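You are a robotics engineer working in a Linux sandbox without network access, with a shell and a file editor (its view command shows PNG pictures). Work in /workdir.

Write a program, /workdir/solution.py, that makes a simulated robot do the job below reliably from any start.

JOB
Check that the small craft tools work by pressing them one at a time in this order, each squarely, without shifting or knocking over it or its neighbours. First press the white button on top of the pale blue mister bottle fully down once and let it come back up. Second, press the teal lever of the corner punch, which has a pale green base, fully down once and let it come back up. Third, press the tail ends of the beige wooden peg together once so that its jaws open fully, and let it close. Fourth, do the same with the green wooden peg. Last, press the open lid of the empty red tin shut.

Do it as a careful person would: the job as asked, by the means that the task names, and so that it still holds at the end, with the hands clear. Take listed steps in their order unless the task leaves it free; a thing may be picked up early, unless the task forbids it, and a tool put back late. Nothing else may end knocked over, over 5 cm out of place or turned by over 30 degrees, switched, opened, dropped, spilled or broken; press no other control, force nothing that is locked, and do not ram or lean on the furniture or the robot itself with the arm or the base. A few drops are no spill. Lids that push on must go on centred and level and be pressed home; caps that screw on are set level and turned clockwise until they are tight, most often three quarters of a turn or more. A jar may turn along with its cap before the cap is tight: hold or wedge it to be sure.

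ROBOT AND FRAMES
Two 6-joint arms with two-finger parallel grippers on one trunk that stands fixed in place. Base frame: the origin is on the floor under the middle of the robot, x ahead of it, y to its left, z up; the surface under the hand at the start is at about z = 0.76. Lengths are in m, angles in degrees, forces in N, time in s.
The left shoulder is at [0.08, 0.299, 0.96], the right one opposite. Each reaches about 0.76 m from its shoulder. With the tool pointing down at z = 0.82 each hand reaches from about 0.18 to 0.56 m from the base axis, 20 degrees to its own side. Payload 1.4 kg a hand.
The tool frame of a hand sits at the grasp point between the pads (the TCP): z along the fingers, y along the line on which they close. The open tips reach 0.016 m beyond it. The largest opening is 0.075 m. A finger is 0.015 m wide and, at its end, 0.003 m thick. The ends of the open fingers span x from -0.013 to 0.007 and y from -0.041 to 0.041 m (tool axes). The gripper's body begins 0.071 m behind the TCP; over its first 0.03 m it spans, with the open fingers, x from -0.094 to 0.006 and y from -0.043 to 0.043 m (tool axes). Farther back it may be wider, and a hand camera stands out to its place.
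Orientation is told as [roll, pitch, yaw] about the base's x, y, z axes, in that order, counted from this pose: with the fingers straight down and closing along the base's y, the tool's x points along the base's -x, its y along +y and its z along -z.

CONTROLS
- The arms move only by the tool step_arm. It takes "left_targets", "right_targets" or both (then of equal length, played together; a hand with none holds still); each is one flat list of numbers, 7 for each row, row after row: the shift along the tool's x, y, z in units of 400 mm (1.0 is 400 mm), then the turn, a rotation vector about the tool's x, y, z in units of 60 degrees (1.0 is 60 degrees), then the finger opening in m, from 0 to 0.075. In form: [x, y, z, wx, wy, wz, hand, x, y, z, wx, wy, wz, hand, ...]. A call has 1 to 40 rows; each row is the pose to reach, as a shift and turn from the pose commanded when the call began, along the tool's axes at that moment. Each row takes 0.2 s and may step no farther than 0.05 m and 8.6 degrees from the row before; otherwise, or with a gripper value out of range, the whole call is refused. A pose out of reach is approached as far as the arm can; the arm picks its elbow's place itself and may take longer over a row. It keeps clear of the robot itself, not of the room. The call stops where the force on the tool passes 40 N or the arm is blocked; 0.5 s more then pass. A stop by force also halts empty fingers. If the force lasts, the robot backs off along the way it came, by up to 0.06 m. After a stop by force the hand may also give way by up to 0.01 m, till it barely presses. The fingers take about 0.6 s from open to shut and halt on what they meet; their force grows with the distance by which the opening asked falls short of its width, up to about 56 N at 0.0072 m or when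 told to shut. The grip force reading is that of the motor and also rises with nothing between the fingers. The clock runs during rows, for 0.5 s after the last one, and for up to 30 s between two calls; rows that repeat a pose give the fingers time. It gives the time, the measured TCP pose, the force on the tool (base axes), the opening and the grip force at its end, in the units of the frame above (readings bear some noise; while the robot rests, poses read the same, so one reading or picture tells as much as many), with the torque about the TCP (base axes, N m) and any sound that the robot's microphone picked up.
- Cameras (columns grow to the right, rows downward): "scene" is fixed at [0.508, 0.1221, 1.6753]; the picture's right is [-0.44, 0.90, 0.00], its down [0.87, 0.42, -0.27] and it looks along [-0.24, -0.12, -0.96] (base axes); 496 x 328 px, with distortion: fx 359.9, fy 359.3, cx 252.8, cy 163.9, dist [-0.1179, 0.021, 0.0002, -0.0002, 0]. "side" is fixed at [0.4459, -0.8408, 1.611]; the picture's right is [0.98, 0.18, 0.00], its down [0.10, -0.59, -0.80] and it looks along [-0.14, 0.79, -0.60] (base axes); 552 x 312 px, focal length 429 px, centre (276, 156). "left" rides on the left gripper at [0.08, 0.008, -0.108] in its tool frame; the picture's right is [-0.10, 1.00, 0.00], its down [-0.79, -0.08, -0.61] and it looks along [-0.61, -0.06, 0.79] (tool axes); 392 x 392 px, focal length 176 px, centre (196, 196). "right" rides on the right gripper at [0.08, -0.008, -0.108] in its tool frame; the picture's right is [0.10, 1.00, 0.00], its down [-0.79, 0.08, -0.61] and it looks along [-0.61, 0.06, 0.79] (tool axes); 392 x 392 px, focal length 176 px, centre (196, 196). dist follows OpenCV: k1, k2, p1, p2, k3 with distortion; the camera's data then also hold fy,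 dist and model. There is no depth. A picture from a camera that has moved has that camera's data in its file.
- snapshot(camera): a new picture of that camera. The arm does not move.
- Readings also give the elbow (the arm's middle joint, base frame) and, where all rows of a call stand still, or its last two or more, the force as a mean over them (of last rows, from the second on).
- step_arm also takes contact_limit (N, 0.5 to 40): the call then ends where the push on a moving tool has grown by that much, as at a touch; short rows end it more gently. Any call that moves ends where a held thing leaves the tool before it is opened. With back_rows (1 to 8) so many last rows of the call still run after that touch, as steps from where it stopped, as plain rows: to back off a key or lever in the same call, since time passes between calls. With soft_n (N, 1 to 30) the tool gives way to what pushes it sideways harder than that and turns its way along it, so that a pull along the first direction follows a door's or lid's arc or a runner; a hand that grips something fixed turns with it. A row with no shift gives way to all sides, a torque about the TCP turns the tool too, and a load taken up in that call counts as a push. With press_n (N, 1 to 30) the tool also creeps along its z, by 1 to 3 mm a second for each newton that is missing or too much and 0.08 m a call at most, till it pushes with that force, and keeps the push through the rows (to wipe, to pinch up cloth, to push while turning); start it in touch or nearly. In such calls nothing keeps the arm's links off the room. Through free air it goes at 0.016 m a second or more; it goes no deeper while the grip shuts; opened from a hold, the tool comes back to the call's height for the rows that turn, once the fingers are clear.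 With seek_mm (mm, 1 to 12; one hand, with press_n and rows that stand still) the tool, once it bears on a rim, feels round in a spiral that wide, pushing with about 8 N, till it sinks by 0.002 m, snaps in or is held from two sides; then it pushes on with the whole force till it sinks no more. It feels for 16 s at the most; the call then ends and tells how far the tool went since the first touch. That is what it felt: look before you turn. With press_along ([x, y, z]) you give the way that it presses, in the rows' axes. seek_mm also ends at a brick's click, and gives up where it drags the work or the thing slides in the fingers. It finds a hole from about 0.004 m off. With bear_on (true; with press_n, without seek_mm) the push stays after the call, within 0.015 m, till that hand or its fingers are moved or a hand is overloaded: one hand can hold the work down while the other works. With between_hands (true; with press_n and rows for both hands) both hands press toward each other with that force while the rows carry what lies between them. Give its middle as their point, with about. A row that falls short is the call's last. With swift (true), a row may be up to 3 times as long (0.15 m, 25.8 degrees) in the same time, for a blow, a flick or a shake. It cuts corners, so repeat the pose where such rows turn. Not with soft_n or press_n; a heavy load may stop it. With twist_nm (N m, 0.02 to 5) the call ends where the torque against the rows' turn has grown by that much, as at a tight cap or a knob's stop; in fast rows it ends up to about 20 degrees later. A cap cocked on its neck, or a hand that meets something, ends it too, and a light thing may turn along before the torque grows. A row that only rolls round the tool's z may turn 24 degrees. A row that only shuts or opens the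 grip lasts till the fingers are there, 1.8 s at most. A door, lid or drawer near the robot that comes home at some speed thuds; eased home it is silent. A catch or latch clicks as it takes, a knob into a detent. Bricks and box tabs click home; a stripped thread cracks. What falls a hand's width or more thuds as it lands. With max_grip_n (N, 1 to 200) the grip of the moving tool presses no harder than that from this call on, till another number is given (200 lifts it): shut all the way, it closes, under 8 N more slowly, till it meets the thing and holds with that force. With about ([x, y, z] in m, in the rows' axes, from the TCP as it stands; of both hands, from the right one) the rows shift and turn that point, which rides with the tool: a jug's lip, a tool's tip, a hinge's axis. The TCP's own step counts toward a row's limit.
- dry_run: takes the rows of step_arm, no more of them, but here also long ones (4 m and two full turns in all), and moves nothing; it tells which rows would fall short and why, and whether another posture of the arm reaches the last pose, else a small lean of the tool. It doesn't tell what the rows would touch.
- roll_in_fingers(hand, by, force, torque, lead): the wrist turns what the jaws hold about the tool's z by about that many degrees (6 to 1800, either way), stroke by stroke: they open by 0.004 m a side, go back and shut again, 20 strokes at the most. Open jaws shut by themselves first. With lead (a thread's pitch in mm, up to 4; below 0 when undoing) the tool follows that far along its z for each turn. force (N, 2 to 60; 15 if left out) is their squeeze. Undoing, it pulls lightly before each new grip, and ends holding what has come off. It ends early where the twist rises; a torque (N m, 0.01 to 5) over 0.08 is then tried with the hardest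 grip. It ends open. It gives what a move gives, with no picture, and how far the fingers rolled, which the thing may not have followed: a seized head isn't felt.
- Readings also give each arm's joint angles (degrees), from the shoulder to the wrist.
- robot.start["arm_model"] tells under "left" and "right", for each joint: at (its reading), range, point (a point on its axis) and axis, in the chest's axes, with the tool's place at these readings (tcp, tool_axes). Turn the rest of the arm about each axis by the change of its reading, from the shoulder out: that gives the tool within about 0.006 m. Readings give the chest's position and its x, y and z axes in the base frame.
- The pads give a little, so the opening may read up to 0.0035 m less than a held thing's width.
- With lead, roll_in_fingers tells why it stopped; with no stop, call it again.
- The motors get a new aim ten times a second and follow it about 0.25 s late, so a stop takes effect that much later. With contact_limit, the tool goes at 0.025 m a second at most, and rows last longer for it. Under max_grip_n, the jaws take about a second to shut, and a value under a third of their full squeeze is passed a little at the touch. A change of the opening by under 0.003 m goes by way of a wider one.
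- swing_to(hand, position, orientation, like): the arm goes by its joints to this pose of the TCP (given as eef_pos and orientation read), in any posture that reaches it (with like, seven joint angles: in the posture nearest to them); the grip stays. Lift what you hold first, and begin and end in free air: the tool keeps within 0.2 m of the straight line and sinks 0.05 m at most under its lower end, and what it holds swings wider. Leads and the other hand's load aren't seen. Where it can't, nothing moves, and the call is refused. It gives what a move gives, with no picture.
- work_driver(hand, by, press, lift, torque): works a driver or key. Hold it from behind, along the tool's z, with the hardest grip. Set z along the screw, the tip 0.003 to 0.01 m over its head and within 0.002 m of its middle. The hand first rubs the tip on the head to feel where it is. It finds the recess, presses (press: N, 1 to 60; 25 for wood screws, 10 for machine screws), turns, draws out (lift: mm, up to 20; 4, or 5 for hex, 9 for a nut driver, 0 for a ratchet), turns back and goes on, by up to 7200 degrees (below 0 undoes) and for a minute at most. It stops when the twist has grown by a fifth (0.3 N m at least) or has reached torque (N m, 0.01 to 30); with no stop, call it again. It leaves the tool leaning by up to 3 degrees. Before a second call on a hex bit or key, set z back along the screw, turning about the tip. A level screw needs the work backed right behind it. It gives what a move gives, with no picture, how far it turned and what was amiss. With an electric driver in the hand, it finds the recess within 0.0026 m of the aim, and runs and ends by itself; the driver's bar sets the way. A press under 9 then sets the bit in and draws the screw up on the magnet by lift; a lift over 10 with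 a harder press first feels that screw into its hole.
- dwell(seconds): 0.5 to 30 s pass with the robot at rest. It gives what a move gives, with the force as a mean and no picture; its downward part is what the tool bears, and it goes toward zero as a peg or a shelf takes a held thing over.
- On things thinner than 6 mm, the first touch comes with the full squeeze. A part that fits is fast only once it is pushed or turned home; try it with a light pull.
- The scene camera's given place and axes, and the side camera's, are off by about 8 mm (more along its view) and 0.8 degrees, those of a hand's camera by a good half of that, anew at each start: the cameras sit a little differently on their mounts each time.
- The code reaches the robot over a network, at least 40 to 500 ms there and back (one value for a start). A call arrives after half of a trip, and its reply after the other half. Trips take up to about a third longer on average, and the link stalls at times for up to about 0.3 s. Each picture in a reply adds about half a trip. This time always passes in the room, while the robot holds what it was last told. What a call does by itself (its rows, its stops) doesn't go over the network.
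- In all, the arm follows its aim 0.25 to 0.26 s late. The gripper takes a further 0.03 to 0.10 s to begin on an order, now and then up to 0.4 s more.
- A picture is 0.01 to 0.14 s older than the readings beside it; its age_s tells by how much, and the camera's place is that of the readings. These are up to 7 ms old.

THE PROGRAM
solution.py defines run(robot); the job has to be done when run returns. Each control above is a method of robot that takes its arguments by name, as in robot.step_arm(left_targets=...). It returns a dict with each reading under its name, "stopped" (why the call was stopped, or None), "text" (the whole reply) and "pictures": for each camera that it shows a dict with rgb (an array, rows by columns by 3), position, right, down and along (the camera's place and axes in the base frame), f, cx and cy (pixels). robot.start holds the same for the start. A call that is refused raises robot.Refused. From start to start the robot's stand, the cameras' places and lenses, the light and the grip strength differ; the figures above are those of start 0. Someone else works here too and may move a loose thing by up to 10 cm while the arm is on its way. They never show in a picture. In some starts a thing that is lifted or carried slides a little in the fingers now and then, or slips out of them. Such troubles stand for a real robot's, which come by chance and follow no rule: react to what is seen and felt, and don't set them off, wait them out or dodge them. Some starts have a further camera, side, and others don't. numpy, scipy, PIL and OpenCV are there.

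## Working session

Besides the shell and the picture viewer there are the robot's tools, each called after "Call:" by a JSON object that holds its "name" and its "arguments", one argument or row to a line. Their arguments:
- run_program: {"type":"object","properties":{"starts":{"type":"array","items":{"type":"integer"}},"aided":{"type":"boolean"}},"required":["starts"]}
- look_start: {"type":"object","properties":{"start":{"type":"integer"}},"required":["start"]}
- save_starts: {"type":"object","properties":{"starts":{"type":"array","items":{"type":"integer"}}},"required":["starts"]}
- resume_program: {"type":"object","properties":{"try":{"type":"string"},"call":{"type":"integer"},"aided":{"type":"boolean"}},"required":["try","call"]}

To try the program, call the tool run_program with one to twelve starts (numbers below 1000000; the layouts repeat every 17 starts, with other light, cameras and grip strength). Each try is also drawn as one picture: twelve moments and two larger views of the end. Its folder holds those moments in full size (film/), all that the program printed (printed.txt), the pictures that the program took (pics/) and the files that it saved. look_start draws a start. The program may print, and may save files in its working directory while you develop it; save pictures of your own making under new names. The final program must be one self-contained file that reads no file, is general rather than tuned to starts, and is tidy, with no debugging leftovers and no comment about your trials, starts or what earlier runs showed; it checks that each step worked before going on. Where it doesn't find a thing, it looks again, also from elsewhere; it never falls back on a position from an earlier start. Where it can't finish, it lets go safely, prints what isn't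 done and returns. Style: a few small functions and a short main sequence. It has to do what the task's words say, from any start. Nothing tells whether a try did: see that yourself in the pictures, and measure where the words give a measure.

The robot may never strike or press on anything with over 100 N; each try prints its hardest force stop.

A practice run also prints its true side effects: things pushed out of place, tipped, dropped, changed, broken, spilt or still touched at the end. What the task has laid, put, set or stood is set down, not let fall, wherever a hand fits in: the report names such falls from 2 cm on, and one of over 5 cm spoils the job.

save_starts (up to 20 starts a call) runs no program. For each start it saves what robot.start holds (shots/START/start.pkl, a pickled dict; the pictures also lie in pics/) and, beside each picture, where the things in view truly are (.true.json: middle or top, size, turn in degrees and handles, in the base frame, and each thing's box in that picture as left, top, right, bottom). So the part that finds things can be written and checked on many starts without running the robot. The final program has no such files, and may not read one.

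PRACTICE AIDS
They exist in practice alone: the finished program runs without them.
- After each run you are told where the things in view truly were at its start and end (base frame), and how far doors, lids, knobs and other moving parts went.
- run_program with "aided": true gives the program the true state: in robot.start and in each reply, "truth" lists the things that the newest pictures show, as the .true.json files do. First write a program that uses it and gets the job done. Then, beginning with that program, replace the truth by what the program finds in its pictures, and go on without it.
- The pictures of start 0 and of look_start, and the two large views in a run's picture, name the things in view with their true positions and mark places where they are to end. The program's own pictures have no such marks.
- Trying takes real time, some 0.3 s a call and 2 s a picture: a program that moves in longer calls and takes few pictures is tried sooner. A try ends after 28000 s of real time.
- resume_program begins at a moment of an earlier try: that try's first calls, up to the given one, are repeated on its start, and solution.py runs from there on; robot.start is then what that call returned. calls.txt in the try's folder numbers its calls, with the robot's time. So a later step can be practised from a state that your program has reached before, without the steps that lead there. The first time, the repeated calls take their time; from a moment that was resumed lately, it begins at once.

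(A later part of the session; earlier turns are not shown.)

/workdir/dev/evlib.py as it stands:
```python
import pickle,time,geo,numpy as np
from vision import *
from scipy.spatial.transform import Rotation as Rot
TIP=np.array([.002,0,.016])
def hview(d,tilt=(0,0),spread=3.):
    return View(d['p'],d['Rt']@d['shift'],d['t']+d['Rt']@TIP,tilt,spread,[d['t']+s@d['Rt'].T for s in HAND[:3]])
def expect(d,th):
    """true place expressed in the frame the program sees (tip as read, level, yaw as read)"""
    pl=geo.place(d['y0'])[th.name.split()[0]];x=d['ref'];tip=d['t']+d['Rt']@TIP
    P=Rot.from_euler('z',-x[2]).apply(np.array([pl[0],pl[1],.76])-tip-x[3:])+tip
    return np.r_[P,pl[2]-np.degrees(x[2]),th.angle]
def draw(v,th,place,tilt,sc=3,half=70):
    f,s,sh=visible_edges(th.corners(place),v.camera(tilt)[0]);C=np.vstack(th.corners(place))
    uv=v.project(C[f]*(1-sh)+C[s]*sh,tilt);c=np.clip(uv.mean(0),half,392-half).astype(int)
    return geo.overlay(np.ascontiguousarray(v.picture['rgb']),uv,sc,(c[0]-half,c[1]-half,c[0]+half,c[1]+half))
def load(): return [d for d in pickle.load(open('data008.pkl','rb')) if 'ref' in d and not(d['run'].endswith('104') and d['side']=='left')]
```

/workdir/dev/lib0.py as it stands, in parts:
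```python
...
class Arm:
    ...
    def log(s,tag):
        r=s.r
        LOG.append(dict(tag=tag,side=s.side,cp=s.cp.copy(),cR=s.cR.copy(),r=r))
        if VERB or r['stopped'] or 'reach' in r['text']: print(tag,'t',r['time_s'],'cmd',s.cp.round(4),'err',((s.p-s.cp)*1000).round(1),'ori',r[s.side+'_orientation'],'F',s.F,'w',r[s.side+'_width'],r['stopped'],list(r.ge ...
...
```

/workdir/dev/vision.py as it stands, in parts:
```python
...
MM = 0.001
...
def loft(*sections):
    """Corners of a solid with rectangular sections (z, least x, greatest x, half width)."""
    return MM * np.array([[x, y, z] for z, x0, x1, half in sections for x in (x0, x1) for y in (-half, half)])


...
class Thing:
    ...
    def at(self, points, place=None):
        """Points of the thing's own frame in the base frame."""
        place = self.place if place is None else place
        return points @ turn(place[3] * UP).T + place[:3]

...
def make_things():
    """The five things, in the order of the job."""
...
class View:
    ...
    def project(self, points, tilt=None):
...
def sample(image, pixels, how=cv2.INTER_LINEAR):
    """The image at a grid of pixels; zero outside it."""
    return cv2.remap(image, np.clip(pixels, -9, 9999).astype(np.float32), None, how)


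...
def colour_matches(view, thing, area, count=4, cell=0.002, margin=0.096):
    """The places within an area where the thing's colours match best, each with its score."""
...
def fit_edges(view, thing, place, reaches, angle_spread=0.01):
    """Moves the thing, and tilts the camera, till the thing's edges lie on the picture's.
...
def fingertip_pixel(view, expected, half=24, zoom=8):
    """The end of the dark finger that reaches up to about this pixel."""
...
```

View /tmp/m.png

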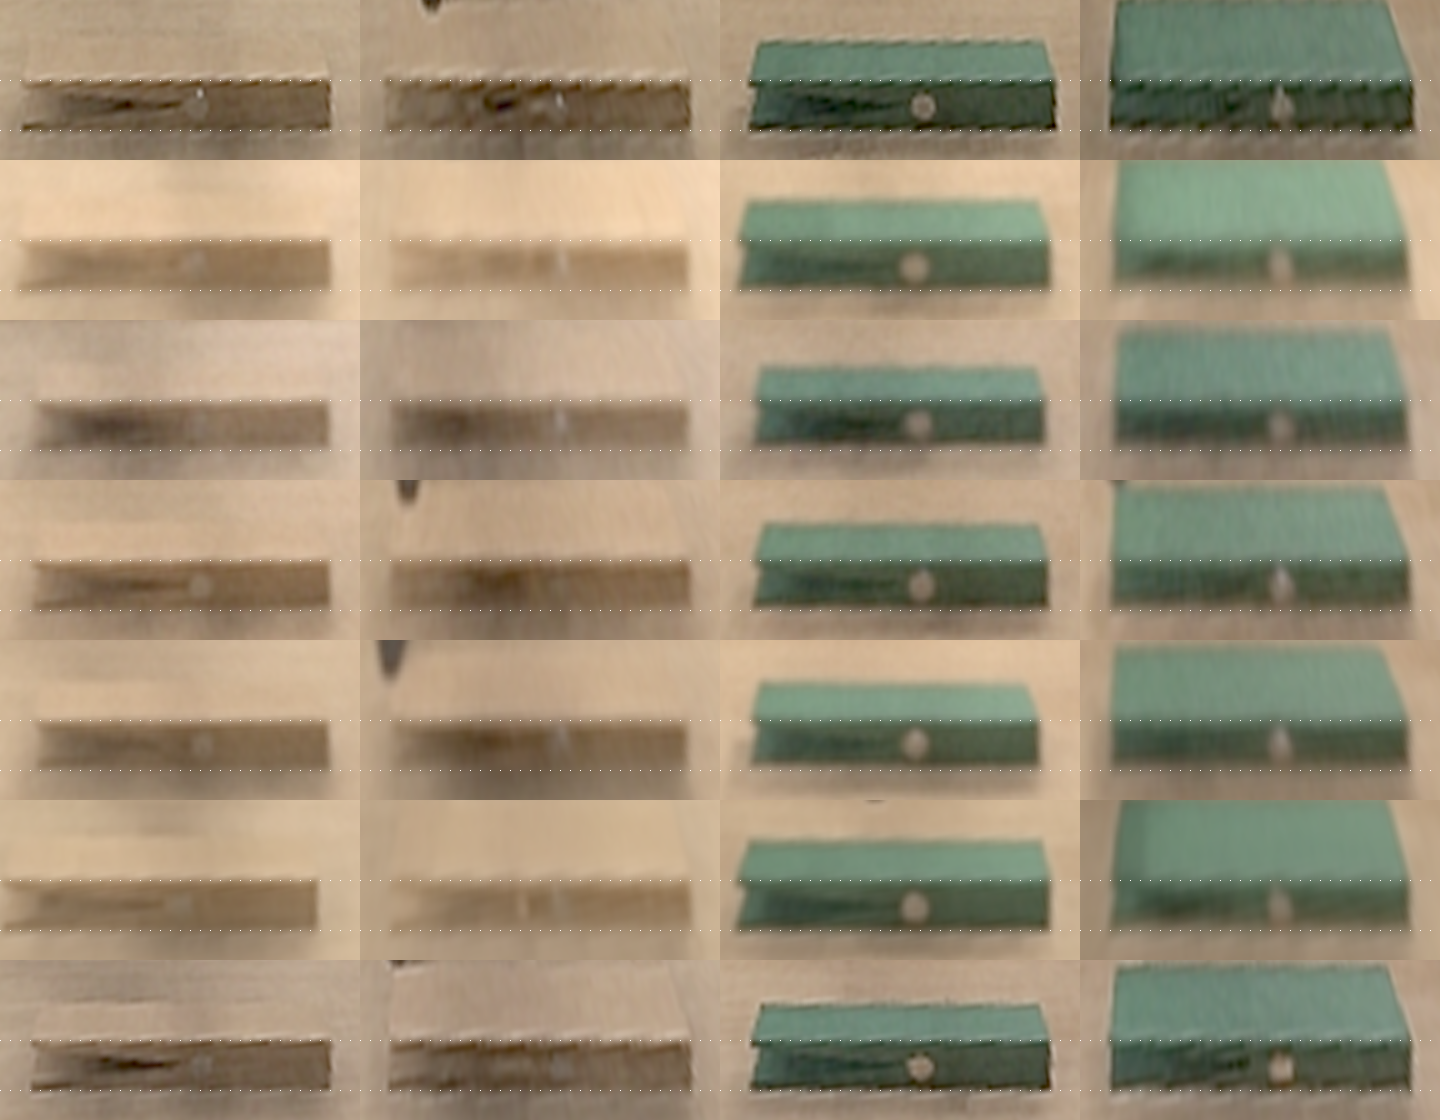

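```bash
cd /workdir/dev; cat > t.py <<'E'
from evlib import *
from multiprocessing import Pool
cv2.setNumThreads(1)
T={t.name.split()[0]:t for t in make_things()}
for n in('beige','green'): T[n].solids=[loft((0,-30,30,4.5),(10,-30,30,4.5))]
def one(d):
        th=T[d['tag'].split()[0]];v=hview(d,np.degrees(d['ref'][:2]),1.);e=expect(d,th)
        R=[(*fit_edges(v,th,p,(4,3,2,1.5)),sc,p) for p,sc in colour_matches(v,th,e[:2]+[[-.03],[.03]],4)]
        q,tilt,sup,sc,p0=max(R,key=lambda r:r[2]*r[3]);q[3]=e[3]+(q[3]-e[3]+90)%180-90
        x,z=np.meshgrid(np.arange(-30,30.1,1),np.arange(4,7.1,1))
        P=th.at(np.stack([x,np.full_like(x,4.5),z],-1)*MM,q)
        im=np.log(sample(v.rgb,v.project(P,tilt)).mean(0)+8);A=(im-im[::-1])[30:]
        return '%4s %-13s col %.2f sup %.2f %s -> %s | %s %s %s'%(d['run'][9:],d['tag'],sc,sup,(p0-e)[:2]*1000,(q-e)[:4]*[1000,1000,1000,1],A[2:7].mean(0),A[7:14].mean(0),A[25:29].mean(0))
np.set_printoptions(formatter={'float':lambda x:'%5.2f'%x})
L=load()
for s in Pool(2).imap(one,[d for t in ('beige oblique','beige hover','green hover','beige high') for d in L if d['tag']==t]): print(s)
E
OMP_NUM_THREADS=1 python t.py
```

```text
   1 beige oblique col 1.00 sup 0.73 [ 2.00  2.00] -> [ 2.35  1.04 -2.49 -0.03] | [ 0.17  0.23  0.33] [ 0.19  0.20  0.17] [-0.24 -0.28 -0.38]
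 102 beige oblique col 1.00 sup 0.68 [ 4.00  2.00] -> [ 3.63  1.43 -3.88 -0.04] | [-0.07 -0.03  0.05] [-0.08 -0.10 -0.13] [-0.10 -0.13 -0.21]
 107 beige oblique col 0.99 sup 0.68 [-2.00  2.00] -> [-3.12 -0.10  2.90 -0.35] | [ 0.26  0.30  0.40] [ 0.54  0.57  0.56] [-0.08 -0.13 -0.21]
 109 beige oblique col 1.00 sup 0.76 [ 0.00  2.00] -> [-1.44  0.53  1.28 -0.41] | [ 0.15  0.24  0.33] [ 0.17  0.16  0.15] [-0.17 -0.25 -0.35]
 112 beige oblique col 0.98 sup 0.72 [-2.00  2.00] -> [-3.65 -0.42  3.37 -0.17] | [ 0.07  0.10  0.15] [ 0.13  0.13  0.09] [-0.28 -0.34 -0.44]
 119 beige oblique col 1.00 sup 0.76 [ 4.00 -2.00] -> [ 4.53 -2.65 -5.86  0.94] | [ 0.02  0.07  0.12] [-0.04 -0.06 -0.11] [-0.08 -0.11 -0.18]
   7 beige oblique col 0.99 sup 0.83 [ 2.00  2.00] -> [-0.23  0.55  0.21  0.05] | [ 0.16  0.23  0.29] [ 0.33  0.36  0.35] [-0.26 -0.30 -0.38]
   1 beige hover   col 0.99 sup 0.81 [ 0.00  2.00] -> [ 0.91  0.73 -2.27  0.06] | [ 0.32  0.40  0.53] [ 0.23  0.23  0.25] [-0.15 -0.19 -0.26]
 102 beige hover   col 0.94 sup 0.83 [ 0.00  0.00] -> [ 0.74 -0.18 -2.05 -0.07] | [ 0.07  0.11  0.17] [ 0.06  0.04  0.02] [-0.14 -0.17 -0.25]
 107 beige hover   col 1.00 sup 0.73 [-2.00  0.00] -> [-2.54 -0.03  0.40  0.28] | [ 0.22  0.29  0.41] [ 0.33  0.34  0.35] [ 0.26  0.23  0.20]
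 109 beige hover   col 1.00 sup 0.78 [ 0.00  0.00] -> [-0.28  0.53 -0.06 -0.14] | [ 0.23  0.33  0.47] [ 0.44  0.48  0.56] [-0.10 -0.13 -0.19]
 112 beige hover   col 0.99 sup 0.70 [ 0.00  0.00] -> [ 0.98  0.14 -2.31 -0.22] | [ 0.18  0.27  0.43] [ 0.36  0.43  0.50] [-0.14 -0.19 -0.29]
 119 beige hover   col 0.96 sup 0.82 [ 0.00  2.00] -> [-0.20  0.53  0.00 -0.14] | [-0.01  0.03  0.07] [ 0.05  0.04  0.00] [-0.22 -0.27 -0.36]
   7 beige hover   col 1.00 sup 0.88 [ 0.00  0.00] -> [ 0.30  0.41 -0.97  0.05] | [ 0.05  0.09  0.18] [ 0.22  0.23  0.26] [-0.18 -0.21 -0.30]
   1 green hover   col 1.04 sup 1.00 [ 2.00  0.00] -> [ 0.82  0.36 -1.79  0.19] | [ 0.77  0.55  0.65] [ 0.20  0.09  0.06] [-0.01 -0.14 -0.32]
 102 green hover   col 1.03 sup 0.99 [ 0.00  0.00] -> [-0.16  0.38  0.39 -0.16] | [ 0.45  0.25  0.36] [ 0.15  0.10  0.09] [ 0.03 -0.05 -0.12]
 107 green hover   col 1.01 sup 0.96 [ 0.00  0.00] -> [ 0.11 -0.31 -0.91  0.29] | [ 0.69  0.42  0.51] [ 0.26  0.19  0.20] [ 0.11  0.07  0.01]
 109 green hover   col 1.02 sup 1.00 [ 2.00  2.00] -> [ 0.47  0.70 -0.65 -0.08] | [ 0.71  0.51  0.68] [ 0.18  0.12  0.08] [-0.02 -0.15 -0.23]
 112 green hover   col 0.96 sup 1.00 [ 2.00  0.00] -> [ 0.19  0.56 -0.13 -0.37] | [ 0.65  0.42  0.55] [ 0.17  0.09  0.07] [ 0.04 -0.05 -0.15]
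 119 green hover   col 1.01 sup 0.99 [ 2.00  0.00] -> [ 0.28  0.37 -0.63 -0.04] | [ 0.48  0.27  0.34] [ 0.18  0.13  0.11] [ 0.03 -0.07 -0.14]
   7 green hover   col 1.01 sup 1.00 [ 2.00  0.00] -> [ 0.72  0.34 -1.49 -0.01] | [ 0.86  0.59  0.68] [ 0.38  0.26  0.23] [ 0.18 -0.03 -0.14]
   1 beige high    col 0.99 sup 0.98 [ 0.00  0.00] -> [ 0.24  0.43 -2.00 -0.00] | [ 0.01  0.03  0.08] [-0.03 -0.04 -0.06] [-0.27 -0.32 -0.47]
 102 beige high    col 0.90 sup 0.93 [-2.00  0.00] -> [ 0.20  0.32  0.54 -0.24] | [-0.05 -0.05 -0.05] [-0.02 -0.01 -0.03] [-0.07 -0.09 -0.13]
 107 beige high    col 0.96 sup 0.89 [-2.00  0.00] -> [-1.62  0.24  3.79 -0.28] | [-0.00  0.01  0.03] [-0.02 -0.03 -0.04] [ 0.00 -0.03 -0.05]
 109 beige high    col 0.98 sup 0.87 [-2.00  0.00] -> [-1.30  0.25  1.78 -0.36] | [-0.02 -0.01  0.02] [-0.07 -0.07 -0.11] [-0.11 -0.13 -0.17]
 112 beige high    col 0.94 sup 0.81 [-2.00  0.00] -> [-0.81  0.58  2.48 -0.15] | [-0.10 -0.10 -0.10] [-0.06 -0.06 -0.06] [-0.20 -0.21 -0.27]
 119 beige high    col 0.95 sup 0.92 [ 0.00  2.00] -> [ 0.22  0.40 -0.98 -0.12] | [ 0.02  0.03  0.04] [-0.05 -0.06 -0.10] [-0.18 -0.21 -0.27]
   7 beige high    col 0.94 sup 0.96 [-2.00  2.00] -> [-0.68  0.13  0.38  0.00] | [-0.02  0.01  0.01] [ 0.01  0.01 -0.01] [-0.28 -0.34 -0.44]
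```

```bash
cd /workdir/dev; cat > t.py <<'E'
from evlib import *
import glob
A=[]
for f in glob.glob('../shots/*/start.pkl'):
    s=pickle.load(open(f,'rb'));A.append(np.r_[s['left_eef_pos'],s['left_orientation'],s['left_width'],s['right_eef_pos'],s['right_orientation'],s['right_width'],s['chest position']])
A=np.array(A);np.set_printoptions(precision=3);print(A.min(0),A.max(0),sep='\n')
for d in pickle.load(open('data008.pkl','rb')):
    if d['tag']=='shut':
        v=hview(d);px=v.project(d['t']+d['Rt']@np.array([.006,0,.016]));print(fingertip_pixel(v,px)-px)
T=make_things()
for d in load():
    if d['tag'] in('punch high','green high'):
        v=hview(d);s=''
        for th in (T[0],T[1],T[4]):
            R=[(*fit_edges(v,th,p,(6,4,3,2,1.5)),sc) for p,sc in colour_matches(v,th,expect(d,th)[:2]+[[-.05],[.05]],3)]
            if not R: continue
            q,tilt,sup,sc=max(R,key=lambda r:r[2]*r[3]);s+=' | %5.1f %5.1f (%.2f) z %4.1f'%(*tilt-np.degrees(d['ref'][:2]),sup,(q[2]-.76+d['ref'][5])*1000)
        print('%4s'%d['run'][9:],d['tag'],s)
L=pickle.load(open('../runs/006_start0/log.pkl','rb'))
for n in('mister','punch','beige','green'):
    print(n,' '.join('%.1f/%.0f'%(e['r'][e['side']+'_eef_pos'][2]*1000-16-{'mister':899,'punch':802}.get(n,770),e['r'][e['side']+'_contact_force'][2]) for e in L if e['tag']=='dn_'+n))
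E
OMP_NUM_THREADS=1 python t.py
```

```text
[ 0.252  0.101  0.98  -0.6   -0.5   -0.3    0.075  0.262 -0.455  0.977 -0.8   -0.7   -0.6    0.075 -0.    -0.     0.96 ]
[ 0.364  0.294  1.03   0.7    0.9    0.1    0.075  0.318 -0.002  1.022  0.6    0.7    0.2    0.075  0.     0.     0.96 ]
[-0.125  0.5  ]
[-0.25   0.125]
[-0.625  0.125]
[-1.   -0.25]
[-0.25  0.  ]
[0.    0.375]
[-0.5    0.625]
[-0.125  0.5  ]
   1 punch high  |   1.3   1.3 (0.88) z  2.1 |   0.0   0.2 (0.67) z  2.2 |   1.0   0.2 (0.84) z  2.6
   1 green high  |  -4.2   1.5 (0.29) z -1.8 |  -0.1   0.2 (0.87) z -1.9 |   0.4   0.0 (0.80) z -1.9
 102 punch high  |   0.9   0.9 (0.91) z -0.1 |  -0.5  -0.0 (0.80) z -0.5 |   0.5  -0.9 (0.80) z -0.2
 102 green high  |  -1.6  -1.2 (0.16) z -0.8 |   0.1   0.4 (0.79) z -1.1 |   1.2  -2.9 (0.55) z -1.1
 104 punch high  |   2.0  -0.3 (0.49) z -1.5 |   0.3   0.8 (0.86) z -1.4 |   4.5  -5.0 (0.47) z -1.6
 107 punch high  |   1.0   0.4 (0.78) z -0.3 |  -0.5   1.1 (0.82) z -0.7 |   0.6  -3.1 (0.63) z -0.4
 107 green high  |  -0.8   0.3 (0.73) z  1.9 |  -0.2   1.1 (0.79) z  1.4 |   0.7   1.9 (0.64) z  1.8
 109 punch high  |   1.1   1.0 (0.78) z  2.1 |  -0.9   1.8 (0.72) z  2.2 |   0.6   0.9 (0.64) z  2.6
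 109 green high  |  -0.2   1.8 (0.00) z  1.4 |  -0.5   0.7 (0.74) z  1.0 |   0.7   2.3 (0.65) z  1.1
 112 punch high  |   0.6   0.4 (0.85) z  0.4 |  -0.4  -0.0 (0.83) z  0.2 |   0.4  -2.3 (0.84) z  0.9
 112 green high  |  -0.9  -0.3 (0.69) z  2.2 |  -0.3   1.1 (0.77) z  1.4 |   1.0   2.1 (0.49) z  2.2
 119 punch high  |   1.3   1.1 (0.78) z -0.6 |  -1.0  -0.2 (0.69) z -1.0 |   0.4  -3.3 (0.64) z -0.8
 119 green high  |  -2.5  -2.2 (0.13) z -2.0 |   0.0  -0.1 (0.79) z -2.2 |   0.7  -2.9 (0.61) z -2.0
   7 punch high  |   1.1   1.0 (0.81) z  1.9 |  -0.8   2.3 (0.75) z  1.7 |   0.6   1.3 (0.60) z  2.2
   7 green high  |   0.6  -1.1 (0.26) z  0.1 |  -0.2   0.5 (0.85) z -0.3 |  -0.6  -1.5 (0.67) z  0.5
mister 16.0/2 12.6/1 12.0/2 10.4/1 6.7/1 4.6/2 2.6/2 0.5/1 -0.6/4 -0.7/5 -1.2/7 -2.4/8 -3.4/8 -4.5/9 -5.6/10 -6.1/10 -6.9/11 -7.4/12 -7.1/14 -7.2/13 -7.4/16 -7.5/16 -7.6/17 -8.0/17 -8.2/18 -8.3/21
punch 18.3/0 17.1/2 15.4/1 12.5/0 9.0/1 7.3/2 2.9/1 2.0/2 1.9/3 1.4/2 0.4/5 -0.4/6 -2.1/7 -2.9/6 -3.1/7 -3.3/7 -4.2/7 -5.4/8 -6.3/8 -7.4/9 -8.1/10 -8.6/11 -8.8/12 -8.9/14 -9.0/15 -9.4/16 -9.5/17 -9.7/17 -9.8/18 -9.7/18 -9.8/19 -10.0/20 -10.1/21 -10.2/22 -10.7/23 -10.8/24 -10.9/25 -11.1/26 -11.0/26 -11.2/27 -11.3/29 -12.0/29 -12.7/30 -14.3/30 -15.0/31 -15.9/31 -16.0/33 -16.2/32 -16.5/34
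beige 16.9/2 14.1/1 12.2/2 9.5/2 6.7/1 3.7/3 1.5/2 0.0/2 -0.5/3 -0.6/4 -0.9/6 -1.9/7 -3.3/8 -4.3/8 -5.6/10 -5.8/11 -6.1/12 -6.3/14 -6.5/14 -6.7/15 -7.1/18
green 15.3/2 14.6/2 13.3/2 10.3/1 9.1/2 6.7/2 3.3/1 1.6/3 -0.1/2 -0.5/4 -0.8/5 -1.1/5 -1.3/6 -1.8/6 -2.8/7 -3.2/7 -4.6/8 -5.4/10 -6.1/10 -6.5/11 -6.6/11 -6.9/11 -7.1/12 -7.4/15 -7.5/15 -7.6/16 -7.7/17 -8.0/17 -8.3/18
```

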